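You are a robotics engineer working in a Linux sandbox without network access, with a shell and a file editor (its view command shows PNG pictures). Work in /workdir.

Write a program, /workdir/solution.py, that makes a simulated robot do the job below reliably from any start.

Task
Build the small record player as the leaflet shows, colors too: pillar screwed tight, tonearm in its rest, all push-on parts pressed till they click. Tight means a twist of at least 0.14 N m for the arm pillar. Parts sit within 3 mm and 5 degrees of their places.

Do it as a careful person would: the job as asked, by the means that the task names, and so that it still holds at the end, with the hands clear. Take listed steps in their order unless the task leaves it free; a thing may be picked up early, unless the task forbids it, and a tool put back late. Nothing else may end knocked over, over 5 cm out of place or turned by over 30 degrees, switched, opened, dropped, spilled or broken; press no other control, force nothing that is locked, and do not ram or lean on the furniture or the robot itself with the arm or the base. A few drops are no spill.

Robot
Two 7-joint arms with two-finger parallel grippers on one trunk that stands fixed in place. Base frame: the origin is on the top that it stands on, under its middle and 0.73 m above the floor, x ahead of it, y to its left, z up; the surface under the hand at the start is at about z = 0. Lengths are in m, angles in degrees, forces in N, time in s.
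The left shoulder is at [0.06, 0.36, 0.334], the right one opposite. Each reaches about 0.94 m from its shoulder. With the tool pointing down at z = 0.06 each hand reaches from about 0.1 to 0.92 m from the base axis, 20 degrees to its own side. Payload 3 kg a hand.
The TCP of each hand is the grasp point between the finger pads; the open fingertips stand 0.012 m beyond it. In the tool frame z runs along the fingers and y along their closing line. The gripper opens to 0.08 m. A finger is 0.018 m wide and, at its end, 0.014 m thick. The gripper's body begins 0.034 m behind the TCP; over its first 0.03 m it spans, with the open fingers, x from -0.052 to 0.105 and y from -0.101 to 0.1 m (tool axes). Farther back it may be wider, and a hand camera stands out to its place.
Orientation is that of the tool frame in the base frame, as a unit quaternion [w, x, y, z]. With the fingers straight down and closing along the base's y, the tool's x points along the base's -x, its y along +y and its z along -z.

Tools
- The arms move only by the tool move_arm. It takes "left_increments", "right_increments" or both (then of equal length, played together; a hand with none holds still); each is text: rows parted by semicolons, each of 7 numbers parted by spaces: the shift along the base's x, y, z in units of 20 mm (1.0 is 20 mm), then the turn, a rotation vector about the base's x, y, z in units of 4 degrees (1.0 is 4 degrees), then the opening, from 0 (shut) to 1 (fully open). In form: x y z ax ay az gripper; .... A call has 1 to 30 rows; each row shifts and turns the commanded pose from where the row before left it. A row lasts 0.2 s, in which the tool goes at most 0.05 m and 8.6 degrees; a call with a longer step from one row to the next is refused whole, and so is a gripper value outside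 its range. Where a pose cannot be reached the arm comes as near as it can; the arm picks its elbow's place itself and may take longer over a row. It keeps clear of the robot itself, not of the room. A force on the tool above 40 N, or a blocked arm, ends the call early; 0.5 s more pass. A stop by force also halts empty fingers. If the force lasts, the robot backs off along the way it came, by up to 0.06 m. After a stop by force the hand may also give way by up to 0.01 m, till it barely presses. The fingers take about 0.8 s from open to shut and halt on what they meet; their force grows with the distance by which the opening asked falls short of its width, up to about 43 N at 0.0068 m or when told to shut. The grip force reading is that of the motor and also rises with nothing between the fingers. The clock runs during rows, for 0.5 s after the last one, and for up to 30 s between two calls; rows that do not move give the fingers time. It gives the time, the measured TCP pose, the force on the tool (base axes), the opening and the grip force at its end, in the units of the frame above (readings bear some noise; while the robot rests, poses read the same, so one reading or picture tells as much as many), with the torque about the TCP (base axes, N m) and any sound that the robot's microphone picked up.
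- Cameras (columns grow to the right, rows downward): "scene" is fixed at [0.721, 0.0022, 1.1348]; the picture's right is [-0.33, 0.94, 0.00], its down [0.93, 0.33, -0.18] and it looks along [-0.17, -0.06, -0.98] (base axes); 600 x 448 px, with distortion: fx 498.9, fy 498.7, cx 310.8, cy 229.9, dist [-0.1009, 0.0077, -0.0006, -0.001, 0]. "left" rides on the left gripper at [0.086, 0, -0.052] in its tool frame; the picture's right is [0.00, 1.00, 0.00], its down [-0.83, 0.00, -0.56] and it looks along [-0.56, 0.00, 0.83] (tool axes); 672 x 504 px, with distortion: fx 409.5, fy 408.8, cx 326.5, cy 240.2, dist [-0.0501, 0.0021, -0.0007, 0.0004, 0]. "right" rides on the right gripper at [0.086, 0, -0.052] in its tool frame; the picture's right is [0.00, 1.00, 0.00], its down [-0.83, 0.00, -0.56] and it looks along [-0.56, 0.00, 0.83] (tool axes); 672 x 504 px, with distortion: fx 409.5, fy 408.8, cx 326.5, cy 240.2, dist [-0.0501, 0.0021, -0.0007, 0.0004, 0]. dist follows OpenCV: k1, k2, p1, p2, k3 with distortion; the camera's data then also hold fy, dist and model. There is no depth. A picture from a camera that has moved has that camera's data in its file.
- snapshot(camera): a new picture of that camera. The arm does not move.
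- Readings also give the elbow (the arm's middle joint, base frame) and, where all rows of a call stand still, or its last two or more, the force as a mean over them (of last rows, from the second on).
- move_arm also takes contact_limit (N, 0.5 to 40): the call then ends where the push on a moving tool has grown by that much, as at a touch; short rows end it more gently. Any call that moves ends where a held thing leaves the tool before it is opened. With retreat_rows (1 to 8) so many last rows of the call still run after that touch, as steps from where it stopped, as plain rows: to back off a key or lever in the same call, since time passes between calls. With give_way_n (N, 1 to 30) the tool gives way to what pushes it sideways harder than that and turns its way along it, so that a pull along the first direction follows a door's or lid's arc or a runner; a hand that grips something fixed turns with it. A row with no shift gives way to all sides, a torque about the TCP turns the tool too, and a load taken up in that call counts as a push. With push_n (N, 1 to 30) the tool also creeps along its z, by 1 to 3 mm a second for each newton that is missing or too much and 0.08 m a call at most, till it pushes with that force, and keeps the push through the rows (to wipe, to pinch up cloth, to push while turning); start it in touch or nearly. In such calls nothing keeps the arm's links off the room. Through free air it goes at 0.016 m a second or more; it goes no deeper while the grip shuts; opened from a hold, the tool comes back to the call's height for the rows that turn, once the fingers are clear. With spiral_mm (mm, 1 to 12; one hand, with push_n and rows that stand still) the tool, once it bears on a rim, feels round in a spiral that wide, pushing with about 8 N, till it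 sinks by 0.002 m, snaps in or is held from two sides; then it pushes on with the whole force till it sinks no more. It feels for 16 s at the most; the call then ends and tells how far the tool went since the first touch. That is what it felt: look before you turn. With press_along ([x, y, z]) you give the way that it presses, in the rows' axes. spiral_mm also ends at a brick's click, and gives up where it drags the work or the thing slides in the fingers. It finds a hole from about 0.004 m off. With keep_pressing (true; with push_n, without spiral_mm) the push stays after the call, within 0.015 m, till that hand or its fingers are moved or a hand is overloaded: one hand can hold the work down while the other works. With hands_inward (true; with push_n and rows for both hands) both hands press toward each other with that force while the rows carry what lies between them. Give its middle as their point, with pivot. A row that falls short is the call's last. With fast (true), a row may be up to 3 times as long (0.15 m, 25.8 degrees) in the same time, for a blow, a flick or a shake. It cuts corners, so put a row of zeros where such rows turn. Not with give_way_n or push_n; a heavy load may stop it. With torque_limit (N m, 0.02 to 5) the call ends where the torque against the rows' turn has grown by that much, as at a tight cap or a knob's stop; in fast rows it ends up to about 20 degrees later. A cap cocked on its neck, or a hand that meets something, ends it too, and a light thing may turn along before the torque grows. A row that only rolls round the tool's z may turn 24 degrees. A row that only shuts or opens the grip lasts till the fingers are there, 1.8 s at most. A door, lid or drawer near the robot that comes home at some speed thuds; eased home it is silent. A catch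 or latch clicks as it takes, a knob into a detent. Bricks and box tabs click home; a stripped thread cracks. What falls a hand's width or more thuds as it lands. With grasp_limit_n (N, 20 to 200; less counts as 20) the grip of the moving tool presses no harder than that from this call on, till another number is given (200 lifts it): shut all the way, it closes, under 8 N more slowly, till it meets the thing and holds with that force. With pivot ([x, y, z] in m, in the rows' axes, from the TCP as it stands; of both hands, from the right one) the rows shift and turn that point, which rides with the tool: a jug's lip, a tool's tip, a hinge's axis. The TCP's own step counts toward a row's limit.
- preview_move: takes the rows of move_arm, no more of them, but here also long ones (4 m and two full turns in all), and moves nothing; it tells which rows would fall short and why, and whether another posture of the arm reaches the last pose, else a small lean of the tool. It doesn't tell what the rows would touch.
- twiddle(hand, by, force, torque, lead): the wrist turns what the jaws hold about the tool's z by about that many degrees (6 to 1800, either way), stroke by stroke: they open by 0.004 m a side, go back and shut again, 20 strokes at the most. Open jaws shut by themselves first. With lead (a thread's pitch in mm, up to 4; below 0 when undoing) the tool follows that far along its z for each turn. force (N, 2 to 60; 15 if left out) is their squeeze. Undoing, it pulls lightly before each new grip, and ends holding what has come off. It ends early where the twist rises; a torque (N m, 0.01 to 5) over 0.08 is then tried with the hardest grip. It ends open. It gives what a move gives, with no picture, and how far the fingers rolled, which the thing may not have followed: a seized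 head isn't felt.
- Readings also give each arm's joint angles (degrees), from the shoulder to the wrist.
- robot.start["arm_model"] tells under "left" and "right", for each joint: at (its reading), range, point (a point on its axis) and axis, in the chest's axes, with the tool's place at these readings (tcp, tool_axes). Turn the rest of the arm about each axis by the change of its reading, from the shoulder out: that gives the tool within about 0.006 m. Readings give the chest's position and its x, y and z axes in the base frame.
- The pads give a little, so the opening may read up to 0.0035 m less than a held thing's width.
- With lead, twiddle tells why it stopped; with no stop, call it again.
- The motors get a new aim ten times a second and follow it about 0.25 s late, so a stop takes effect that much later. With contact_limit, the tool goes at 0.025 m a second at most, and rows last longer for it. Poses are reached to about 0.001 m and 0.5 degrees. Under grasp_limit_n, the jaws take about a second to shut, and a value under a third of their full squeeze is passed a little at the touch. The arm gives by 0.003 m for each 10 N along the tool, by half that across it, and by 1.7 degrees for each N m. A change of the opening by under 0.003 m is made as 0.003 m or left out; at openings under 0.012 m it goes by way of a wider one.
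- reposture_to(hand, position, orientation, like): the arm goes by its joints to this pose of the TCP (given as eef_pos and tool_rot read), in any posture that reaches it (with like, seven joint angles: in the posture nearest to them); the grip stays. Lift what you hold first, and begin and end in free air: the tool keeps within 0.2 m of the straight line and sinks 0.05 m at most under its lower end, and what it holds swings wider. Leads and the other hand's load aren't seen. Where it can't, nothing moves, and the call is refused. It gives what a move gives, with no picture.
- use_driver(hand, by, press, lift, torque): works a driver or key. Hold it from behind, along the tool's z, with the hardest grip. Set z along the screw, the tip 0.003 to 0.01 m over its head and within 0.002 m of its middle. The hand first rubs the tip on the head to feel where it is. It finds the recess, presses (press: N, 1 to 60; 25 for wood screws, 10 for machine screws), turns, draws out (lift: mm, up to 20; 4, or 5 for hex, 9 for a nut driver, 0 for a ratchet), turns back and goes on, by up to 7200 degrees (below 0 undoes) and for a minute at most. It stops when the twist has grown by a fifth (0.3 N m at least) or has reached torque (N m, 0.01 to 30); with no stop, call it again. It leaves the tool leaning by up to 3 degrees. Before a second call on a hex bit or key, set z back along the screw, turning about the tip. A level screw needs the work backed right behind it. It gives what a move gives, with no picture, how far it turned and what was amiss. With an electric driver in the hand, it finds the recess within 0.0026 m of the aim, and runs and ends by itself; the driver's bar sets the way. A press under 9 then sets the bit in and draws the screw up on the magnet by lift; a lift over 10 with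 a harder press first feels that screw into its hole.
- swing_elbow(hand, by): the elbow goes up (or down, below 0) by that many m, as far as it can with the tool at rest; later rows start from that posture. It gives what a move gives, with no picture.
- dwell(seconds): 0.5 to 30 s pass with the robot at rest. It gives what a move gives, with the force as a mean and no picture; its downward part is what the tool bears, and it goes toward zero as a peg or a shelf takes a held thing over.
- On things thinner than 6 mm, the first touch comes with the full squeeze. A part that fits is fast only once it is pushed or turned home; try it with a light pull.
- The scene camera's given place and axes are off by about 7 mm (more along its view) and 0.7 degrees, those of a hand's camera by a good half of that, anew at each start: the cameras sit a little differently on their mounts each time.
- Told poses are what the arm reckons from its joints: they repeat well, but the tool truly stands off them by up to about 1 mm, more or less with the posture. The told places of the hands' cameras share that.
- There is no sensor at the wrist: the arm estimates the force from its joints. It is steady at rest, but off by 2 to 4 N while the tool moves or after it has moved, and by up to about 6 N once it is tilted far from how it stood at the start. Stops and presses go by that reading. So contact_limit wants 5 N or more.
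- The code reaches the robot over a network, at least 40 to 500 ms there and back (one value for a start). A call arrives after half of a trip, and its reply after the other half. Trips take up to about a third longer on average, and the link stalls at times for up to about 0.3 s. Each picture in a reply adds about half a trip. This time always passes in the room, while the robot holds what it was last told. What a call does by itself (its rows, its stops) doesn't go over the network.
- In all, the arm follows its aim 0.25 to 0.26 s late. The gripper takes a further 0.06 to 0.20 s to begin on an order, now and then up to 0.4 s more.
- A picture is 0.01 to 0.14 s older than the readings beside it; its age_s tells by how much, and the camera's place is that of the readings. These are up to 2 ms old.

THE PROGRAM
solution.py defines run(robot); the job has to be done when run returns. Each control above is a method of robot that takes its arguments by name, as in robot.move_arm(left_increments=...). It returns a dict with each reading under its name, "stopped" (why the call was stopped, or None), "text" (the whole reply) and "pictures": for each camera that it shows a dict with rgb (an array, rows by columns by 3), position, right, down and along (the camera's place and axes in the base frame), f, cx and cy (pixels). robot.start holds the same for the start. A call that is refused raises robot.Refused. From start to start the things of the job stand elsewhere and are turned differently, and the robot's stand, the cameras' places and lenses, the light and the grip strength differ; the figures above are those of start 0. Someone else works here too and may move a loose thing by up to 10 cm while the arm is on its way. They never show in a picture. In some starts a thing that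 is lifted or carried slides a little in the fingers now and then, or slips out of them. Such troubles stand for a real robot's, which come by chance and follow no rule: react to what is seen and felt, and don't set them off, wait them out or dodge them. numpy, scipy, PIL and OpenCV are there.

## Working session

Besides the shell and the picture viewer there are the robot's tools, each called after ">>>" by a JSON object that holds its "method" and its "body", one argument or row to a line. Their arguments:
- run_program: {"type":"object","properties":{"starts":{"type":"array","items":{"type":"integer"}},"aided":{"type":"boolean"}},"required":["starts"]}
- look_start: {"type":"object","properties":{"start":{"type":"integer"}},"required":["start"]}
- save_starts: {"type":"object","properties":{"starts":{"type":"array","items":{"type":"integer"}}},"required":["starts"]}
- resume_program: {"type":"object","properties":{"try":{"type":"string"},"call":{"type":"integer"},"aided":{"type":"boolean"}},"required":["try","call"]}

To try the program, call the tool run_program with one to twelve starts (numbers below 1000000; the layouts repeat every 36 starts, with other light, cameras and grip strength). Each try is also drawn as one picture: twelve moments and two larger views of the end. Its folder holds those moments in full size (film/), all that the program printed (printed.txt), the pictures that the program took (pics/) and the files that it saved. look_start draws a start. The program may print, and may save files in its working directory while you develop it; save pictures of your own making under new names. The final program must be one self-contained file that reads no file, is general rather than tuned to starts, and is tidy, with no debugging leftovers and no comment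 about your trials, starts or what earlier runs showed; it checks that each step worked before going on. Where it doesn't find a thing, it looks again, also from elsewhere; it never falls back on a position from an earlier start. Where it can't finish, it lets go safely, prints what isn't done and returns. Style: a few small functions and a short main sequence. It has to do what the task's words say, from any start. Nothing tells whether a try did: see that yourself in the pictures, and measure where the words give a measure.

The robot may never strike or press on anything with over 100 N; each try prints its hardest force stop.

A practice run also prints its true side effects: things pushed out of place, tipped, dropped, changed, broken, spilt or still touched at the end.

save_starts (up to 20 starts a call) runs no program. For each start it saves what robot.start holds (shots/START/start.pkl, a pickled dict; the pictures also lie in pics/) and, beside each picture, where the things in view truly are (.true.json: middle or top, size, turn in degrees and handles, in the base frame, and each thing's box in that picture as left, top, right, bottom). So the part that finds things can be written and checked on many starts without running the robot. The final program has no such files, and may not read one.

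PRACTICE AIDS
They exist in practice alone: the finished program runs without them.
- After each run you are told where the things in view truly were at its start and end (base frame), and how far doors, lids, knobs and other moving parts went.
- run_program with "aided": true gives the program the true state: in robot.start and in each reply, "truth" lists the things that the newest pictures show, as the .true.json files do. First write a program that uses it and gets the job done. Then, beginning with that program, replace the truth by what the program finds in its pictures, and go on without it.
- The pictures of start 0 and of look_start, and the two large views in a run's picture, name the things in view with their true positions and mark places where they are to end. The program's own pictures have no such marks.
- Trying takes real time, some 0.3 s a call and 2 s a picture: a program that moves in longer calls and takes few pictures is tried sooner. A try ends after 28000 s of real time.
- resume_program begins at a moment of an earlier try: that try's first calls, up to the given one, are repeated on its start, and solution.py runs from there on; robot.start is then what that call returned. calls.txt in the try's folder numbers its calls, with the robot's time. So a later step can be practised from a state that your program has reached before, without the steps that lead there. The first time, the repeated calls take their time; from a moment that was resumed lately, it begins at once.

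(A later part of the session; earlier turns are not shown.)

```bash
cd /workdir; cat src/c_vision.py src/d_terrain.py src/e_arm.py
```

```text
# ---------------------------------------------------------------- pictures

# Each material from shade to glare, as log(red / green), log(blue / green) and log brightness against the board,
# and how much it spreads about that line.
PALETTE = {
    "board": (0.025, [(0.18, -0.27, -2.4), (0.18, -0.22, -1), (0.16, -0.18, 0), (0.13, -0.15, 0.3)]),
    "wood": (0.04, [(0.25, -0.5, -1.5), (0.22, -0.41, 0.1), (0.1, -0.3, 0.4), (0.06, -0.22, 0.48)]),
    "mat": (0.035, [(-0.3, -0.16, -1.6), (-0.31, -0.11, -0.1), (-0.19, -0.08, 0.15)]),
    "teal": (0.04, [(-0.38, -0.12, -1.6), (-0.38, -0.04, 0.2), (-0.2, 0, 0.55), (-0.08, 0, 0.6)]),
    "black": (0.045, [(0.07, -0.12, -2.6), (0.08, -0.05, -1.2), (0.01, 0, -0.9), (0, 0, -0.4)]),
    "white": (0.035, [(0.06, -0.12, -0.7), (0.03, -0.07, 0), (0, 0, 0.7)]),
    "cream": (0.033, [(0.06, -0.18, -0.8), (0.025, -0.13, -0.1), (0, -0.11, 0.5), (0, -0.03, 0.62)]),
    "steel": (0.04, [(0.08, -0.12, -1.6), (0.01, -0.02, -0.7), (0, 0, 0.7)]),
    "yellow": (0.08, [(0.25, -1.25, -1.8), (0.12, -1.1, -0.1), (0.02, -0.75, 0.33), (-0.01, -0.2, 0.52)]),
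    "brass": (0.08, [(0.38, -1.0, -1.8), (0.22, -0.75, -0.3), (0.15, -0.62, 0.2), (0, -0.3, 0.45), (0, 0, 0.6)]),
    "orange": (0.09, [(0.68, -1.0, -2), (0.63, -0.85, -0.1), (0.35, -0.45, 0.25)]),
    "red": (0.11, [(1.15, -0.15, -2.2), (0.9, -0.15, -0.6), (0.6, -0.1, 0), (0.3, -0.03, 0.35)]),
    "blue": (0.08, [(-0.12, 0.28, -2), (-0.36, 0.48, -0.25), (-0.12, 0.27, 0.3)]),
}
NAMES, GROUNDS = list(PALETTE), 4
TONES = np.arange(-0.7, 1.5, 0.02), np.arange(-1.6, 0.7, 0.02), np.arange(-3, 1, 0.2)


def palette_table():
    """For each tone, how well it stands for each material rather than for any other."""
    likeness = []
    for spread, line in PALETTE.values():
        stops = np.vstack([np.linspace(a, b, 8) for a, b in zip(line, line[1:])])
        bells = [np.exp(-0.5 * ((tones - stops[:, k, None]) / width) ** 2) for k, (tones, width) in enumerate(zip(TONES, (spread, spread, 0.2)))]
        likeness.append(np.max([np.einsum("i,j,k", *bell).astype(np.float32) for bell in zip(*bells)], 0) * 0.04 / spread)
    likeness = np.stack(likeness, -1)
    return likeness / (likeness[..., :GROUNDS].sum(-1) + likeness[..., GROUNDS:].max(-1) + 0.003)[..., None]


MATERIALS = palette_table()


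def sample(image, pixels):
    flat = pixels.reshape(-1, 2).astype(np.float32)
    rows = np.vstack([flat, np.zeros((1000 - len(flat) % 1000, 2), np.float32)]).reshape(-1, 1000, 2)
    values = cv2.remap(image, rows, None, cv2.INTER_LINEAR)
    return values.reshape(-1, *image.shape[2:])[:len(flat)].reshape(pixels.shape[:-1] + image.shape[2:])


class View:
    """One picture of a hand's camera, with its edge and colour maps."""

    def __init__(self, picture, lens, opening):
        self.lens, self.opening, self.picture = lens, opening, picture
        self.told = np.eye(4)
        self.told[:3, :3] = Rotation.from_matrix(np.transpose([picture[k] for k in ("right", "down", "along")])).as_matrix()
        self.told[:3, 3] = np.array(picture["position"]) * 1000
        self.tool = self.told @ inv(MOUNT)
        self.size = np.array(picture["rgb"].shape[1::-1])
        rgb = cv2.GaussianBlur(picture["rgb"].astype(np.float32), (0, 0), 0.8)
        self.tones = np.log(rgb + 4) @ np.float32([[1, 0, 1 / 3], [-1, -1, 1 / 3], [0, 1, 1 / 3]])
        root = np.log(rgb + 40)
        mixed = root - 0.6 * root.mean(2, keepdims=True)
        across, down = (cv2.Scharr(mixed, -1, *order) / 32 for order in ((1, 0), (0, 1)))
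        self.edges = np.dstack([(across ** 2 + down ** 2).sum(2), (across ** 2 - down ** 2).sum(2),
                                2 * (across * down).sum(2)])
        self.grain = 3 * float(np.median(self.edges[..., 0])) + 0.006 ** 2

    @property
    def camera(self):
        return self.told @ self.lens.error

    def project(self, points):
        """Pixels of points; those out of the picture get a place far outside it."""
        local = apply(inv(self.camera), points)
        x, y = (np.clip(local[..., k] / np.maximum(local[..., 2], 1), -1.5, 1.5) for k in (0, 1))
        k1, k2, p1, p2, k3 = self.picture["dist"]
        r2 = x * x + y * y
        scale = 1 + r2 * (k1 + r2 * (k2 + r2 * k3))
        return np.stack([self.picture["cx"] + self.picture["f"] * (x * scale + 2 * p1 * x * y + p2 * (r2 + 2 * x * x)),
                         self.picture["cy"] + self.picture["fy"] * (y * scale + 2 * p2 * x * y + p1 * (r2 + 2 * y * y))], -1)

    def drift(self, point, steps):
        """How far in the picture these steps move what is near the point."""
        return (self.project(point + steps) - self.project(point))[:, None]

    def materials(self, tones, which):
        index = [np.clip(np.rint((tones[..., k] - self.lens.cast[k] - axis[0]) / (axis[1] - axis[0])).astype(int), 0, len(axis) - 1)
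                 for k, axis in enumerate(TONES)]
        return MATERIALS[(*index, which)]

    def along(self, edges, normal):
        """How purely (-1 to 1) and how strongly samples of the edge map run square to these normals."""
        nx, ny = normal[..., 0], normal[..., 1]
        aligned = edges[..., 1] * (nx * nx - ny * ny) + edges[..., 2] * 2 * nx * ny
        return aligned / (edges[..., 0] + self.grain), np.sqrt(np.maximum(aligned, 0))

    def tones_at(self, points):
        return sample(self.tones, self.project(points))

    def shows(self, points, things):
        """Which points are in the picture, and not behind a finger or one of the (shape, pose) things."""
        pixels = self.project(points)
        seen = ((pixels > 4) & (pixels < self.size - 5)).all(-1)
        for shape, pose in [*things, *fingers(self.tool, self.opening)]:
            local, eye = apply(inv(pose), points[seen]), apply(inv(pose), self.camera[:3, 3])
            seen[seen] = shape.entry(local, eye - local) > 1
        return seen


class Outline:
    """The edges of a shape that a view shows."""

    def __init__(self, shape, pose, view, things):
        point, along, one, two = shape.edges.transpose(1, 0, 2)
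        sight = unit(apply(inv(pose), view.camera[:3, 3]) - point)
        first, second = (sight * one).sum(1), (sight * two).sum(1)
        drawn = np.where((one * two).sum(1) < 0.8, np.maximum(first, second) > 0, first * second < 0)
        points, along = apply(pose, point[drawn]), along[drawn] @ pose[:3, :3].T
        seen = view.shows(points, [(shape, pose), *things])
        self.view, self.points = view, points[seen]
        self.pixels, ahead = view.project(np.stack([self.points, self.points + along[seen]]))
        self.tangent = ahead - self.pixels
        self.weight = np.minimum(norm(self.tangent, axis=1), 8) * np.where((first * second < 0)[drawn][seen], 1, 0.6)
        self.normal = unit(self.tangent[:, ::-1] * (1, -1))

    def slopes(self, about, axes=np.eye(3)):
        """Pixels moved across each edge for a mm of shift or a degree of turn of the shape about a point."""
        gain = ((self.view.project(self.points[:, None] + np.eye(3) * 0.1) - self.pixels[:, None]) * self.normal[:, None]).sum(2) * 10
        return np.hstack([gain @ axes, np.radians(np.cross(self.points - about, gain)) @ axes])

    def misses(self, window):
        """How far the nearest clear edge of the picture lies from each sample, and how much that counts."""
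        offsets = np.arange(-int(2.5 * window) - 1, int(2.5 * window) + 1.1, 0.5)
        line = self.pixels[:, None] + offsets[:, None] * self.normal[:, None]
        edges = sum(sample(self.view.edges, line + k * self.tangent[:, None]) for k in (-0.33, 0, 0.33)) / 3
        match, strength = self.view.along(edges, self.normal[:, None])
        before, peak, after = strength[:, :-2], strength[:, 1:-1], strength[:, 2:]
        merit = (peak >= before) * (peak > after) * np.maximum(match[:, 1:-1], 0) * peak ** 0.3
        rows, best = np.arange(len(peak)), (merit * np.exp(-0.5 * (offsets[1:-1] / window) ** 2)).argmax(1)
        a, b, c = before[rows, best], peak[rows, best], after[rows, best]
        miss = offsets[best + 1] + np.clip(0.25 * (a - c) / (a - 2 * b + c - 1e-9), -0.3, 0.3)
        clear = (merit[rows, best] > 0) * match[rows, best + 1] ** 2
        return miss, self.weight / 8 * clear / (1 + (miss / window) ** 2) ** 2


class Lens:
    """What is learned about one hand's camera: the error of its mounting and its colour cast."""

    def __init__(self):
        self.error, self.cast = np.eye(4), np.array([0, 0, 4.95])


def refine(shape, pose, views, things, loose, windows=(3, 2, 1.5, 1.2), lenses=(), axes=np.eye(3)):
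    """The pose that lays the shape's edges on those of the pictures; loose is how far it may be off, per axis.

    Each picture's told place may be a little off, and so may the mountings of the given lenses."""
    loose = np.r_[loose, [0.35] * 3 * len(views), [3, 3, 5, 0.5, 0.5, 0.5] * len(lenses)]
    total, first_lens = np.zeros(len(loose)), 6 + 3 * len(views)
    for window in windows:
        system, pull, about = np.diag(loose ** -2), -total / loose ** 2, apply(pose, shape.middle)
        for k, view in enumerate(views):
            own = slice(6 + 3 * k, 9 + 3 * k)
            outline = Outline(shape, shift(*axes @ total[own]) @ pose, view, things)
            (miss, weight), slopes = outline.misses(window), np.zeros((len(outline.points), len(loose)))
            slopes[:, :6] = outline.slopes(about, axes)
            slopes[:, own] = slopes[:, :3]
            if lenses:
                start = first_lens + 6 * lenses.index(view.lens)
                slopes[:, start:start + 6] = -outline.slopes(view.camera[:3, 3], view.camera[:3, :3])
            system, pull = system + 4 * slopes.T @ (slopes * weight[:, None]), pull + 4 * slopes.T @ (weight * miss)
        step = np.linalg.solve(system, pull)
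        pose, total = nudged(pose, np.r_[axes @ step[:3], axes @ step[3:6]], about), total + step
        for lens, change in zip(lenses, step[first_lens:].reshape(-1, 2, 3)):
            lens.error = lens.error @ frame(*change)
    return pose


# ---------------------------------------------------------------- what the hands must keep off

CELL = 2
GRID = np.dstack(np.meshgrid(np.arange(0, 900, CELL), np.arange(-800, 800, CELL), indexing="ij")).astype(float)
MARGINS = np.array([0, 2, 4, 8, 14, 24])


def cells(points):
    index = np.rint((points[..., :2] - GRID[0, 0]) / CELL).astype(int)
    return tuple(np.clip(index[..., k], 0, GRID.shape[k] - 1) for k in (0, 1))


def disc(radius):
    return cv2.getStructuringElement(cv2.MORPH_ELLIPSE, (2 * radius + 1,) * 2)


def relief(things):
    """The height map of (shape, pose) things that stand on the table."""
    heights = np.zeros(GRID.shape[:2], np.float32)
    for shape, pose in things:
        window = tuple(slice(index.min(), index.max() + 1) for index in cells(apply(pose, shape.points)))
        starts = apply(inv(pose), np.insert(GRID[window].reshape(-1, 2), 2, 1000, axis=1))
        tops = 1000 - shape.entry(starts, np.broadcast_to(-pose[2, :3], starts.shape))
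        heights[window] = np.maximum(heights[window], tops.reshape(heights[window].shape))
    return heights


class Terrain:
    """A height map, widened by each of the margins."""

    BODY, TIP = HAND.points[thinned(HAND.points, 8)], FINGER.points[thinned(FINGER.points, 3)]

    def __init__(self, heights):
        self.levels = np.dstack([cv2.dilate(heights, disc(margin // CELL)) for margin in MARGINS])

    def room(self, points, rise=1.0):
        """The widest margin that is free beside all the points, and rise times as far under them; -2 if none is."""
        free = (points[..., 2:] - self.levels[cells(points)] > 1.3 + rise * MARGINS).all(-2)
        return np.r_[-2, MARGINS][free.sum(-1)]

    def tip_room(self, tool, opening, rise=0.0):
        return self.room(apply(tool, np.vstack([(self.TIP + (0, opening / 2, 0)) * (1, side, 1) for side in (1, -1)])), rise)

    def hand_room(self, tool, opening, rise=0.0):
        return min(self.tip_room(tool, opening, rise), self.room(apply(tool, self.BODY)) - 2)


# ---------------------------------------------------------------- arms

DOWN = spin(y=180)
BALL = unit(np.array([way for way in itertools.product((-1, 0, 1), (-1, 0, 1), (-1, 0)) if any(way)], float))


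class Trouble(Exception):
    """A step did not work out."""


def aim(place, yaw=0, tilt=0):
    return shift(*place) @ spin(z=yaw) @ DOWN @ spin(y=tilt)


class Arm:
    """One arm: its kinematics, its moves and its camera."""

    def __init__(self, robot, name):
        self.robot, self.name, self.lens = robot, name, Lens()
        self.side = 1 if name == "left" else -1
        model = robot.start["arm_model"][name]
        chest = np.array(robot.start["chest position"]) * 1000
        self.zero, self.limits = np.array(model["at"]), np.array(model["range"])
        self.axes, self.anchors = unit(np.array(model["axis"])), np.array(model["point"]) * 1000 + chest
        self.home = shift(*(np.array(model["tcp"]) * 1000 + chest))
        self.home[:3, :3] = Rotation.from_matrix(np.transpose(model["tool_axes"])).as_matrix()
        self.read(robot.start)
        self.grip, self.load = self.opening, np.zeros((0, 3))

    def read(self, reply):
        self.reply = reply
        self.tool = shift(*np.array(reply[self.name + "_eef_pos"]) * 1000)
        self.tool[:3, :3] = Rotation.from_quat(reply[self.name + "_tool_rot"], scalar_first=True).as_matrix()
        self.joints = np.array(reply[self.name + "_joint angles"])
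        self.opening = reply[self.name + "_gripper_width"] * 1000
        self.force = np.array(reply[self.name + "_wrist_force"])
        return reply["stopped"]

    def chain(self, joints):
        """The tool's pose, and the axis and a point of each joint, at these joint angles."""
        link, axes, anchors = np.eye(4), [], []
        for axis, anchor, angle in zip(self.axes, self.anchors, joints - self.zero):
            step = frame(turn=axis * angle)
            step[:3, 3] = anchor - step[:3, :3] @ anchor
            link = link @ step
            axes.append(link[:3, :3] @ axis)
            anchors.append(apply(link, anchor))
        return link @ self.home, np.array(axes), np.array(anchors)

    def posture(self, pose, liked):
        """Joint angles near the liked ones that reach the pose well inside their ranges, or None."""
        joints, keep, middle = liked, np.array([1, 0.1, 4, 0.1, 1, 0.5, 0.01]) * 1e-4, self.limits[6].mean()
        for _ in range(20):
            tool, axes, anchors = self.chain(joints)
            error = np.r_[(pose - tool)[:3, 3] / 6, turn_of(pose @ inv(tool))]
            slopes = np.hstack([np.radians(np.cross(axes, tool[:3, 3] - anchors)) / 6, axes])
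            step = np.linalg.solve(slopes @ slopes.T + np.diag(2 * keep + 1e-4 * norm(error)), slopes @ error + keep * (liked - joints))
            joints = joints + step * 40 / max(40, norm(step))
            if norm(step) < 1.5 and norm(error) < 0.5:
                joints[6] = (joints[6] - middle + 180) % 360 - 180 + middle
                inside = (joints > self.limits[:, 0] + (10, 10, 10, 34, 10, 8, 10)) & (joints < self.limits[:, 1] - (10, 10, 10, 3, 10, 10, 10))
                return joints if inside.all() else None

    def column(self, pose, joints):
        """The (pose, joint angles) that the tool passes as it rises from the pose, for as long as it can."""
        while joints is not None and pose[2, 3] < 480:
            yield pose, joints
            pose, last = shift(z=20) @ pose, joints
            joints = self.posture(pose, last)
            joints = None if joints is None or np.abs(joints - last).max() > 25 else joints

    def reaching(self, pose, terrain, rise=0):
        """Joint angles, with the elbow up, in which the tool is at the pose and can rise from it; or None."""
        heading = np.degrees(np.arctan2(*(pose[:2, 3] - self.anchors[0, :2])[::-1])) * self.axes[0, 2]
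        for wrist in (0, 110, -110):
            joints = self.posture(pose, np.array([heading, 20, 0, 110, wrist, 45, self.limits[6].mean() - wrist]))
            if any(over[2, 3] >= pose[2, 3] + rise for over, _ in self.column(pose, joints)) and self.link_room(joints, terrain) >= 8:
                return joints

    def link_room(self, joints, terrain):
        tool, axes, (_, shoulder, _, elbow, _, wrist, _) = self.chain(joints)
        limbs = np.vstack([np.linspace(shoulder, elbow, 6)[2:], np.linspace(elbow, wrist, 8)[:-1]])
        knuckles = np.vstack([np.linspace(wrist - 75 * axes[5], wrist + 75 * axes[5], 4), apply(tool, (0, 0, -207))])
        return terrain.room(np.vstack([*(limbs[:, None] + 70 * BALL), *(knuckles[:, None] + 52 * BALL)]))

    def rows(self, poses, wait=0):
        """The rows of move_arm that lead through these poses and then stand still for a while."""
        rows, last = [], self.tool
        for pose in poses:
            step = np.r_[(pose - last)[:3, 3] / 20, turn_of(pose @ inv(last)) / 4]
            count = int(max(1, np.ceil(norm(step[:3]) / 2), np.ceil(norm(step[3:]) / 2)))
            rows, last = rows + [step / count] * count, pose
        return [" ".join("%.4f" % v for v in (*row, np.clip(self.grip / 80, 0, 1))) for row in rows + [np.zeros(6)] * wait]

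    def move(self, *poses, grip=None, wait=0, **options):
        self.grip = self.grip if grip is None else grip
        return self.read(self.robot.move_arm(**{self.name + "_increments": ";".join(self.rows(poses, wait)[:30])}, **options))

    def swing_is_free(self, start, end, terrain):
        for joints in np.linspace(start, end, int(np.abs(end - start)[:6].max() / 2 + abs(end - start)[6] / 10) + 2):
            tool = self.chain(joints)[0]
            if min(terrain.hand_room(tool, self.grip if not len(self.load) else self.opening, 1), terrain.room(apply(tool, self.load)),
                   self.link_room(joints, terrain)) < 12:
                return False
        return True

    def travel(self, goal, terrain, above=0):
        """Rises as far as needed, swings over by the joints and comes down to so far above the goal."""
        starts = list(self.column(self.tool, self.joints))
        ends = [end for end in self.column(goal, self.reaching(goal, terrain, above)) if end[0][2, 3] >= goal[2, 3] + above]
        for height in range(0, 480, 20) if ends else ():
            (lift, start), (over, end) = (min(column, key=lambda pair: abs(pair[0][2, 3] - height)) for column in (starts, ends))
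            if height > min(starts[0][0][2, 3], ends[0][0][2, 3]) - 20 and self.swing_is_free(start, end, terrain):
                break
        else:
            raise Trouble("there is no free way for the %s arm" % self.name)
        stopped = (lift is not starts[0][0] or self.grip > self.opening + 4) and self.move(lift)
        stopped = stopped or self.read(self.robot.reposture_to(
            hand=self.name, position=list(over[:3, 3] / 1000), like=list(end),
            orientation=list(Rotation.from_matrix(over[:3, :3]).as_quat(scalar_first=True))))
        if stopped or self.move(shift(z=above) @ goal, wait=1):
            raise Trouble("the %s arm was stopped on its way: %s" % (self.name, self.reply["stopped"]))

    def look(self):
        return View(self.robot.snapshot(camera=self.name)["pictures"][self.name], self.lens, self.opening)

    def tour(self, place, terrain, tilts=(0, 0, 0, 0)):
        """Pictures from four sides, with the tool as near to the place as it can be."""
        views, outward = [], unit((place - self.anchors[0]) * (1, 1, 0))
        turns = (90, 0, -90, -180) if self.joints[6] * self.side < self.limits[6].mean() * self.side else (-180, -90, 0, 90)
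        self.grip = 80
        for turn, tilt in zip(turns, tilts):
            yaw = np.degrees(np.arctan2(outward[1], outward[0])) + self.side * turn
            for back, up in sorted(itertools.product(range(0, 121, 30), range(0, 161, 20)), key=sum):
                pose = aim(place - back * outward + (up + 2 * tilt) * UP, yaw, tilt)
                if terrain.hand_room(pose, 80, 1) >= 12 and self.reaching(pose, terrain) is not None:
                    self.travel(pose, terrain)
                    views.append(self.look())
                    break
        return views
```

```bash
cd /workdir; cat src/f_search.py src/g_bench.py src/h_plan.py
```

```text
# ---------------------------------------------------------------- finding things

def materials_at(views, points, things=()):
    """How much of each material the views show at these points, and whether they show them; near views count most."""
    total, weight = np.zeros((len(points), len(NAMES))), np.zeros(len(points))
    for view in views:
        seen = view.shows(points, things)
        share = (300 / norm(points[seen] - view.camera[:3, 3], axis=1)) ** 3
        total[seen] += view.materials(view.tones_at(points[seen]), slice(None)) * share[:, None]
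        weight[seen] += share
    return total / (weight[:, None] + 1e-3), weight > 0


def overhead(views, heights, things=()):
    """A map of each material, as the views show it at these heights."""
    points = np.dstack([GRID, np.broadcast_to(heights, GRID.shape[:2])]).reshape(-1, 3)
    return dict(zip(NAMES, materials_at(views, points, things)[0].T.astype(np.float32).reshape(-1, *GRID.shape[:2])))


def clutter_heights(views, suspect, things):
    """How high things that are not known may stand in the suspect cells: as far up as no view shows the table."""
    heights = np.zeros(GRID.shape[:2], np.float32)
    for level in range(6, 110, 12):
        shares, _ = materials_at(views, np.insert(GRID[suspect], 2, level, axis=1), things)
        suspect[suspect] = shares[:, :3].sum(1) < 0.12
        suspect = cv2.morphologyEx(suspect.astype(np.uint8), cv2.MORPH_OPEN, disc(4 if level < 10 else 2)) > 0
        heights[suspect] = level + 12
    return heights


def rectangle(seen, inner, outer, yaws):
    """The pose of the inner rectangle (two corners) that stands out most from the outer one in a map."""
    found, steps = [], np.arange(-450, 451, CELL)
    for yaw in yaws:
        local = np.dstack(np.meshgrid(steps, steps, indexing="ij")) @ spin(z=yaw)[:2, :2]
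        within, around = (((local > low) & (local < high)).all(-1) for low, high in (inner, outer))
        contrast = cv2.filter2D(seen, -1, within / within.sum() - (around & ~within) / (around & ~within).sum(),
                                borderType=cv2.BORDER_CONSTANT)
        found.append((contrast.max(), shift(*GRID.reshape(-1, 2)[contrast.argmax()]) @ spin(z=yaw)))
    return max(found, key=first)


def best_views(views, place, things, count=4):
    """The nearest views that show the place."""
    around = place + 6 * BALL * (1, 1, -1)
    merit = [view.shows(around, things).mean() ** 2 / norm(view.camera[:3, 3] - place) for view in views]
    return [views[k] for k in np.argsort(merit)[::-1][:count] if merit[k] > 0.2 * max(merit)]


def colour_fit(shape, pose, views, things, steps=np.zeros((1, 3)), count=300):
    """For each shift of the pose, how much of the skin that faces the cameras has its own colour in the pictures."""
    coloured = np.flatnonzero(shape.colours != "")[:count]
    points, normals = apply(pose, shape.skin[coloured, 0]), shape.skin[coloured, 1] @ pose[:3, :3].T
    own, total, weight = np.array([NAMES.index(name) for name in shape.colours[coloured]]), 0, 1e-6
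    for view in views:
        share = (unit(view.camera[:3, 3] - points) * normals).sum(1)
        seen = share > 0.1
        seen[seen] = view.shows(points[seen], [(shape, pose), *things])
        tones = sample(view.tones, view.project(points[seen]) + view.drift(points.mean(0), steps))
        total, weight = total + view.materials(tones, own[seen]) @ share[seen], weight + share[seen].sum()
    return total / weight


def edge_fit(shape, pose, views, things, steps=np.zeros((1, 3)), play=0.4):
    """For each shift of the pose, how much of the shape's outline the pictures bear out within so many mm."""
    found, whole, middle = 0, 20, apply(pose, shape.middle)
    for view in views:
        outline = Outline(shape, pose, view, things)
        pixels, aside = outline.pixels + view.drift(middle, steps), outline.normal * play * 410 / norm(view.camera[:3, 3] - middle)
        match = np.max([view.along(sample(view.edges, pixels + k * aside), outline.normal)[0] for k in (-1, 0, 1)], 0)
        found, whole = found + (match * np.abs(match)) @ outline.weight, whole + outline.weight.sum()
    return found / whole


def bore_fit(part, pose, views, things):
    """From -1 to 1: whether the ends that the pictures show are open or closed as the part's are."""
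    ring = np.array([(np.cos(angle), np.sin(angle), 0) for angle in np.radians(range(0, 360, 45))])
    total, weight, radius = 0, 0.3, max(part.bores)
    for bore, height, outward in zip(part.bores, (0, part.top), (-1, 1)):
        points = apply(pose, np.vstack([ring * radius * 0.45, ring * (radius + 2.3)]) + UP * height)
        for view in views if radius else ():
            share = max(0, outward * pose[:3, 2] @ unit(view.camera[:3, 3] - points[0]) - 0.25) * view.shows(points, things).all()
            inner, outer = view.tones_at(points)[:, 2].reshape(2, -1)
            darkness = np.clip((np.median(outer) - inner.mean() - 0.2) / 0.15, -1, 1)
            total, weight = total + share * darkness * (1 if bore else -1), weight + share
    return total / weight


def footing(things):
    """The lowest and the highest that the floor, with these things on it, may be in each cell."""
    heights = relief(things)
    return np.dstack([cv2.erode(heights, disc(2)), cv2.dilate(heights, disc(1))])


def wobble(shape, pose, floor):
    """By how many mm the pose falls short of resting on the floor: sunk into it, afloat or about to tip."""
    points = apply(pose, shape.corners)
    least, most = points[:, 2] - floor[cells(points)].T
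    slopes = np.array(list(itertools.product(np.linspace(-0.5, 0.5, 11), repeat=2)))
    return max(-least.min(), (most - slopes @ (points - apply(pose, shape.balls[0][0]))[:, :2].T).min(1).max())


def merit(part, pose, views, things):
    fits = edge_fit(part.shape, pose, views, things) + 0.6 * colour_fit(part.shape, pose, views, things)
    return fits[0] + 0.12 * bore_fit(part, pose, views, things) + 0.04 * pose[2, 2]


def stances(part, level):
    """The turns in which a part may be found on a level floor, or else leaning on something."""
    lean, step = min(25, 500 / part.shape.reach), int(np.clip(330 / part.shape.reach, 4, 24))
    tilts = part.lies if level else {180 - abs(180 - abs(tilt + way * lean)) for tilt in part.lies for way in (-1, 1)}
    return [spin(z=yaw) @ spin(y=tilt) for tilt in tilts
            for yaw in range(0, 360, step if not part.round else 360 if tilt % 180 == 0 else 45 if tilt % 150 < 30 else step)]


def variations(part, pose):
    """Turns near that of the pose, also end for end and rolled."""
    lean = min(12, 200 / part.shape.reach)
    return [frame(turn=turn_of(pose)) @ spin(x * lean, y * lean) @ spin(x=flip) @ spin(z=roll) for x in (-1, 0, 1) for y in (-1, 0, 1)
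            for flip in (0, 180)[:len(part.lies)] for roll in range(0, 180, 45 if part.name == "arm rest" else 180)]


def guess(part, turn, place, views, floor):
    """The best (fit, pose) of the part, turned like that, at rest near the place."""
    shape, span = part.shape, 16 if part.top > 50 else 10
    steps = np.array([(x, y, 0) for x, y in itertools.product(np.arange(-span, span + 1, 2.0), repeat=2) if np.hypot(x, y) <= span])
    pose = shift(*place) @ turn @ shift(*-shape.balls[0][0])
    points = apply(pose, shape.corners) + steps[:, None]
    steps[:, 2] = (floor[cells(points)][..., 0] - points[..., 2]).max(1)
    pose, steps = shift(z=np.median(steps[:, 2])) @ pose, steps - UP * np.median(steps[:, 2])
    fits = edge_fit(shape, pose, views, (), steps, 0.7) + 0.6 * colour_fit(shape, pose, views, (), steps, 80)
    pose = shift(*steps[fits.argmax()]) @ pose
    return fits.max() + 0.12 * bore_fit(part, pose, views, ()), pose


def levelled(part, pose):
    """The nearest pose in which the part can lie on a level floor."""
    lean = min((tilt - tilt_of(pose) for tilt in part.lies), key=abs)
    return nudged(pose, np.r_[0, 0, 0, lean * unit(np.cross(UP, pose[:3, 2] + (1e-6, 0, 0)))], apply(pose, part.shape.balls[0][0]))


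def polished(part, pose, views, things, floor):
    """The best (merit, pose) near this pose: lying level or, where the floor is uneven, also leaning."""
    def fitted(start, rise, tilt):
        found = refine(part.shape, start, views, things, (2, 2, rise, tilt, tilt, 8), (3, 2, 1.5, 1.2))
        return merit(part, found, views, things) - 0.07 * np.clip(wobble(part.shape, found, floor) - 1, 0, 4) - 0.005 * tilt, found

    uneven = np.ptp(floor[cells(apply(pose, part.shape.corners))]) > 2
    return max([fitted(levelled(part, pose), 0.7, 2 if part.name == "arm rest" else 0.02)]
               + ([fitted(pose, 1.5, 8)] if uneven else []), key=first)


def examine(part, place, views, things, floor):
    """The best (merit, pose) of the part with its first solid near the place."""
    def best_of(turns, near):
        guesses = sorted((guess(part, turn, near, views[:3], floor) for turn in turns), key=first, reverse=True)
        return max([best] + [polished(part, pose, views, things, floor) for fit, pose in guesses[:3] if fit > 0.3], key=first)

    views, best = best_views(views, place, things), (0, None)
    if views:
        best = best_of(stances(part, True), place)
        if np.ptp(floor[cells(place + (part.shape.reach + 8) * BALL)]) > 2:
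            best = best_of(stances(part, False), place)
    return best_of(variations(part, best[1]), apply(best[1], part.shape.balls[0][0])) if best[0] > 0.35 else best


def first(pair):
    return pair[0]


def peaks(part, seen, allowed, count):
    """The cells of an overhead map where a patch like the part's first solid stands out from the ground."""
    shape, radius = part.shape, int(np.sqrt(np.prod(np.sort(np.ptp(part.shape.solids[0][1], axis=0))[1:]) / 4) / CELL)
    centre, reach = shape.balls[0]
    colours = np.where(shape.colours == "", "steel", shape.colours)[norm(shape.skin[:, 0] - centre, axis=1) < reach + 1]
    inner, ring = disc(radius) / disc(radius).sum(), disc(int(reach / CELL) + 8) - np.pad(disc(int(reach / CELL) + 3), 5)
    own = sum(np.sqrt(np.abs(cv2.filter2D(seen[name], -1, inner)) * (colours == name).mean()) for name in set(colours))
    contrast = own ** 2 * cv2.filter2D(sum(seen[name] for name in NAMES[:GROUNDS]), -1, ring / ring.sum()) ** 2 * allowed
    tops = np.argwhere((contrast == cv2.dilate(contrast, disc(radius + 2))) & (contrast > max(0.05, 0.25 * contrast.max())))
    return sorted(map(tuple, tops), key=lambda cell: -contrast[cell])[:count]


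def cover(shape, pose):
    """A map of the cells under the shape."""
    corners = np.transpose(cells(apply(pose, shape.corners)))[:, ::-1].astype(np.int32)
    return cv2.fillConvexPoly(np.zeros(GRID.shape[:2], np.uint8), cv2.convexHull(corners), 1) > 0


def identify(parts, views, things, floor, seen, allowed, least=0.6):
    """Gives poses to the parts that the views show in the allowed cells, to the clearest first."""
    tried = {}
    for count, enough in ((2, 1.2), (4, 0.95), (10, least)):
        for part in (part for part in parts if part.pose is None):
            for cell in peaks(part, seen, allowed, count):
                if (part, cell) not in tried:
                    tried[part, cell] = examine(part, np.r_[GRID[cell], floor[cell][0] + 10], views, things, floor)
        for (part, _), (fit, pose) in sorted(tried.items(), key=lambda item: -item[1][0]):
            if fit > enough and part.pose is None and allowed[cells(apply(pose, part.shape.balls[0][0]))]:
                part.pose, part.fit, allowed = pose, fit, allowed & ~cover(part.shape, pose)


# ---------------------------------------------------------------- the work place

class Bench:
    """The two arms and what is known of the table."""

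    def __init__(self, robot):
        self.arms = [Arm(robot, name) for name in ("left", "right")]
        self.poses, self.clutter = {}, np.full(GRID.shape[:2], 110, np.float32)

    def things(self, but=None):
        return [*self.poses.items(), *((part.shape, part.pose) for part in KIT if part.pose is not None and part is not but)]

    def terrain(self, but=None):
        return Terrain(np.maximum(relief(self.things(but)), self.clutter))

    def park(self, arm):
        pose = aim((330, 620 * arm.side, 350))
        if norm(arm.tool - pose) > 20:
            arm.travel(pose, self.terrain())

    def use(self, arm):
        """Gets the other arm out of this one's way."""
        self.park(self.arms[1 - self.arms.index(arm)])
        return arm

    def place(self, shape, pose):
        self.poses[shape] = pose
        for part in KIT:
            part.pose = self.poses[PLINTH] @ part.seat if part.built else part.pose

    def refit(self, shape, views, but=None, held=()):
        """Updates the pose of the plinth or the jig from close pictures."""
        others = [thing for thing in self.things(but) if thing[0] is not shape] + list(held)
        pose = refine(shape, self.poses[shape], views, others, (2, 2, 0.3, 0.01, 0.01, 1), (10, 6, 3, 2, 1.5, 1.2))
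        if edge_fit(shape, pose, views, others)[0] < 0.25:
            raise Trouble("the plinth or the jig is not where it was")
        self.place(shape, pose)

    def overview(self):
        """Finds the plinth, the board under it and the leaflet in pictures from high up."""
        for x, y in ((430, 260), (500, 200), (380, 330)):
            views = []
            for arm in self.arms:
                arm.grip = 80
                arm.travel(aim((x, y * arm.side, 420), 0, 30), self.terrain())
                views.append(arm.look())
            seen = overhead(views, 45)
            clear, plinth = rectangle(seen["teal"] + seen["mat"], ((-100, -170), (100, 170)), ((-135, -205), (135, 205)), range(-30, 31, 3))
            if clear > 0.25:
                break
        else:
            raise Trouble("the plinth is not to be seen")
        self.place(PLINTH, shift(z=45.3) @ plinth)
        if BOARD not in self.poses:
            self.balance(views, self.poses[PLINTH])
            _, self.poses[LEAFLET] = rectangle(overhead(views, 0)["white"], ((-40, -210), (0, 210)), ((-40, -240), (25, 240)), range(-24, 25, 2))
        return views

    def balance(self, views, plinth):
        """Learns each camera's colour cast from the board."""
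        points = apply(plinth, BOARD.skin[BOARD.skin[:, 1, 2] > 0.9, 0])
        for arm in self.arms:
            tones = np.vstack([view.tones_at(points[view.shows(points, [(PLINTH, plinth)])]) for view in views if view.lens is arm.lens])
            arm.lens.cast = np.r_[np.median(tones[:, :2], 0) - (0.16, -0.18), np.percentile(tones[:, 2], 70)]

    def survey(self, offset=0):
        """Looks the whole table over, and finds the loose parts and what else stands about."""
        views = self.overview()
        for arm in self.arms[::-1]:
            centre, terrain = self.poses.get(BOARD, self.poses[PLINTH])[:3, 3] * (1, 1, 0) + (offset, 0, 220), self.terrain()
            views += self.use(arm).tour(centre, terrain, (0, 22, 0, 22)) + arm.tour(centre + (0, 330 * arm.side, 10), terrain)
        built = [(part.shape, part.pose) for part in KIT if part.built]
        lenses = () if BOARD in self.poses else [arm.lens for arm in self.arms]
        self.place(PLINTH, refine(PLINTH, self.poses[PLINTH], views, built, (10, 10, 0.5, 0.01, 0.01, 2), (12, 8, 5, 3, 2, 1.5, 1, 1), lenses))
        if lenses:
            self.poses[BOARD], self.poses[JIG] = self.poses[PLINTH], self.poses[PLINTH] @ shift(-119, 320, -22)
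            self.balance(views, self.poses[PLINTH])
        for part in KIT:
            part.pose = part.pose if part.built else None
        self.search([part for part in KIT if not part.built], views)
        unknown = (cv2.dilate(relief(self.things()), disc(3)) == 0) & ~self.beyond()
        self.clutter = cv2.dilate(clutter_heights(views, unknown, list(self.poses.items())), disc(4))

    def beyond(self):
        """The cells past the front edge of the board, which is also that of the table."""
        return GRID[..., 0] > self.poses[BOARD][0, 3] + 203

    def floor(self, but=None):
        return footing([thing for thing in self.things(but) if thing[0] is not LEAFLET])

    def search(self, parts, views, enough=0.6):
        """Looks for these parts all over the pictures."""
        things, floor = self.things(), self.floor()
        seen = overhead(views, floor[..., 1] + 14, things)
        taken = relief([(part.shape, part.pose) for part in KIT if part.pose is not None]) > 0
        seen["board"] = np.maximum(seen["board"], (self.beyond() | taken) * (1 - seen["wood"]))
        near = (np.abs(GRID - self.poses[BOARD][:2, 3] + (35, 0)) < (275, 640)).all(-1)
        identify(parts, views, things, floor, seen, near & (cv2.dilate(relief([(LEAFLET, self.poses[LEAFLET])]), disc(4)) == 0), enough)


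# ---------------------------------------------------------------- choosing a grasp

Grasp = collections.namedtuple("Grasp", "tool width worth")
TIPS = [(7, 0, 12), (-7, 0, 12), (9.4, 0, 9.5), (-9.4, 0, 9.5)]
Plan = collections.namedtuple("Plan", "arm grasp opening goal host final")


def hold_length(tool, low, high):
    """How much of the part's axis, between two heights, lies between the pads of a tool given in the part's frame."""
    x, _, z = apply(inv(tool), np.arange(low + 0.25, high, 0.5)[:, None] * UP).T
    return 0.5 * ((np.abs(x) < 8.5) & (z > -6) & (z < 11)).sum()


def fits_hand(part, tool, width):
    """Whether the part keeps off the palm, and only its waist meets the pads."""
    x, y, z = np.abs(apply(inv(tool), part.shape.corners) - (0, 0, 3)).T
    return (apply(inv(tool), part.shape.corners)[:, 2] > -31).all() and not ((x < 10.5) & (z < 10) & (y > width / 2 + 0.6)).any()


def top_grasps(part):
    """Grasps along the part's axis, as it is built in with."""
    width, low, high = part.waists[0]
    tools = [shift(aside, 0, tip + 12) @ DOWN for tip in np.arange(low + 1.9, high - 5, 1.5)
             for aside in ((0,) if part.top > 50 or part.name == "tonearm" else (0, -3.5, 3.5))]
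    return [Grasp(spin(z=yaw) @ tool, width, hold_length(tool, low, high) / 2 - abs(tool[0, 3]) * 1.5) for tool in tools if fits_hand(part, tool, width)
            for yaw in range(0, 360, 15 if part.round else 180)]


def side_grasps(part, terrain):
    """For each way the fingers can come at the part's waist as it lies, the grasp that holds best."""
    (width, low, high), rise, grasps = part.waists[-1], part.pose[2, :3], []
    level = np.degrees(np.arctan2(rise[1], rise[0]) if abs(rise[2]) < 0.99 else np.arctan2(part.pose[0, 1], part.pose[0, 0]))
    for tilt in range(-180, 180, 6):
        tools = [shift(aside, 0, height) @ DOWN @ spin(y=tilt) @ shift(z=-3)
                 for aside, height in itertools.product(np.arange(-8, 9, 2), np.arange(low - 5, high + 7, 1.5))]
        held = [(min(hold_length(tool, low, high), 14) / 2, tool) for tool in tools if abs(tilt) > 80 or apply(tool, TIPS)[:, 2].min() > 1.6]
        held = sorted([(length + 0.05 * (tool[2, 3] - abs(tool[0, 3])), tool) for length, tool in held if length >= 2.5], key=first, reverse=True)
        for yaw in level + np.array(range(0, 360, 30) if abs(rise[2]) > 0.7 else (-20, 0, 20, 160, 180, 200)):
            turned = (Grasp(spin(z=yaw) @ tool, width, worth) for worth, tool in held if rise @ spin(z=yaw)[:3, :3] @ tool[:3, 2] < -0.3)
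            grasps += itertools.islice((grasp for grasp in turned if terrain.tip_room(part.pose @ grasp.tool, width + 7) >= 0
                                        and fits_hand(part, grasp.tool, width)), 1)
    return grasps


def end_grasps(part):
    """Grasps of a lying part from above, by its two ends."""
    up = np.degrees(np.arctan2(part.pose[2, 1], part.pose[2, 0]))
    tools = [spin(z=up) @ shift(depth, aside, part.top / 2) @ spin(x=side) @ spin(y=-90) for depth in (5, 8) for aside in (-5, 0, 5) for side in (90, -90)]
    return [Grasp(tool, part.top, 3 - abs(tool[1, 3]) / 5 - norm(tool[:2, 3]) / 5) for tool in tools] if 60 < tilt_of(part.pose) < 120 else []


def free_spots(bench, part):
    """Level places, clear of pins, holes and other things, where the part can be set down."""
    plinth, board = bench.poses[PLINTH], bench.poses[BOARD]
    edge = part.waists[-1][0] / 2 + 12
    rim = [(x * (100 - edge), y, 0) for x in (-1, 1) for y in range(-135, 136, 45)] + [(x, y * (170 - edge), 0) for x in (-45, 0, 45) for y in (-1, 1)]
    spots = [*apply(plinth, [spot for spot in rim if norm(spot - WELL[:3, 3]) > 25 + edge]),
             *apply(board, [(x, y, -36) for x in (-70, 10, 90) for y in (-340, -250, 250, 340)])]
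    heights = relief(bench.things(part))
    around = [BALL * radius for radius in np.arange(0, part.shape.reach + 8, 2)]
    return [spot for spot in spots if heights[cells(spot + np.vstack(around))].max() < spot[2] + 2]


def stands(bench, part):
    """Goals (pose, host, cost) where the part stands upright."""
    if part.name == "arm rest":
        return [(bench.poses[JIG] @ shift(z=-12) @ spin(z=yaw), JIG, 0) for yaw in range(0, 360, 10)]
    return [(shift(*spot) @ spin(z=yaw), None, 0) for spot in free_spots(bench, part) for yaw in range(0, 360, 30)]


def beds(bench, part, grasp, spots, terrain):
    """Goals where the part lies on its side, best with room for a hand to lean far over its top."""
    across = abs(grasp.tool[2, 1]) < 0.5
    roll = -np.degrees(np.arctan2(*grasp.tool[1::-1, 1 if across else 0]))
    turns = [spin(y=90) @ spin(z=roll + side) @ shift(*-part.shape.balls[0][0]) for side in (90, -90)]
    for turn, spot, yaw in itertools.product([turn for turn in turns if (turn @ grasp.tool)[2, 2] < -0.2], spots, range(0, 360, 45)):
        goal = shift(*spot - UP * apply(turn, part.shape.corners)[:, 2].min()) @ spin(z=yaw) @ turn
        yield goal, None, 15 * (terrain.room(apply(aim(spot + UP * 8, yaw, 64), terrain.BODY)) < 8) + RANDOM.uniform(0, 2)


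def options(bench, part, grasps, goals_of, terrain, liked):
    """The plans that an arm can carry out, best first."""
    def worth(tool, opening):
        key = tool.round(1).tobytes(), opening
        if key not in rooms:
            rooms[key] = terrain.hand_room(tool, opening) if tool[2, 2] < -0.15 else -2
        return 2 * np.log2(1 + rooms[key]) if rooms[key] >= 0 else -np.inf

    def reached(arm, tool):
        key = tool.round(0).tobytes() + tool[:3, :3].round(2).tobytes(), arm
        if key not in reach:
            reach[key] = arm.reaching(tool, terrain, 60) is not None
        return reach[key]

    rooms, reach, ranked = {}, {}, []
    for grasp in grasps:
        start = part.pose @ grasp.tool
        taking = grasp.worth + worth(start, grasp.width + 7)
        arms = [arm for arm in bench.arms if taking > -np.inf and reached(arm, start)]
        for goal, host, cost in goals_of(grasp) if arms else ():
            end = goal @ grasp.tool
            value = taking + worth(end, grasp.width + 7) - cost - norm(end[:2, 3] - start[:2, 3]) / 150 - norm(end[:3, :3] - start[:3, :3]) / 3
            ranked += [(value + 3 * (arm is liked) - (norm(start[:3, 3] - arm.anchors[0]) + norm(end[:3, 3] - arm.anchors[0])) / 150, arm, grasp, goal, host)
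                       for arm in arms if value > -np.inf]
    for _, arm, grasp, goal, host in sorted(ranked, key=first, reverse=True)[:600]:
        if reached(arm, goal @ grasp.tool):
            opening = grasp.width + 7 + min(terrain.hand_room(part.pose @ grasp.tool, grasp.width + 7), 8)
            yield Plan(arm, grasp, min(opening, 80), goal, host, host is PLINTH)


def plan_for(bench, part, liked=None):
    """How to build the part in or, where that takes a new grip, to stand it up or lay it better."""
    terrain, seat = bench.terrain(part), bench.poses[PLINTH] @ part.seat
    seats = [(shift(z=drop) @ seat @ spin(z=yaw), PLINTH, 3 * drop ** 0.5) for drop in ((0,) if part.pressed else (0, 3, 6))
             for yaw in range(0, 360, 15 if part.round else 180 if part.name == "arm rest" else 360)]
    plan = next(options(bench, part, top_grasps(part), lambda grasp: seats, terrain, liked), None)
    if plan is None:
        grasps, upright = side_grasps(part, terrain), stands(bench, part)
        plan = next(options(bench, part, grasps, lambda grasp: upright, terrain, liked), None)
    if plan is None:
        spots = free_spots(bench, part)
        plan = next(options(bench, part, grasps + end_grasps(part), lambda grasp: beds(bench, part, grasp, spots, terrain), terrain, liked), None)
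    return plan
```

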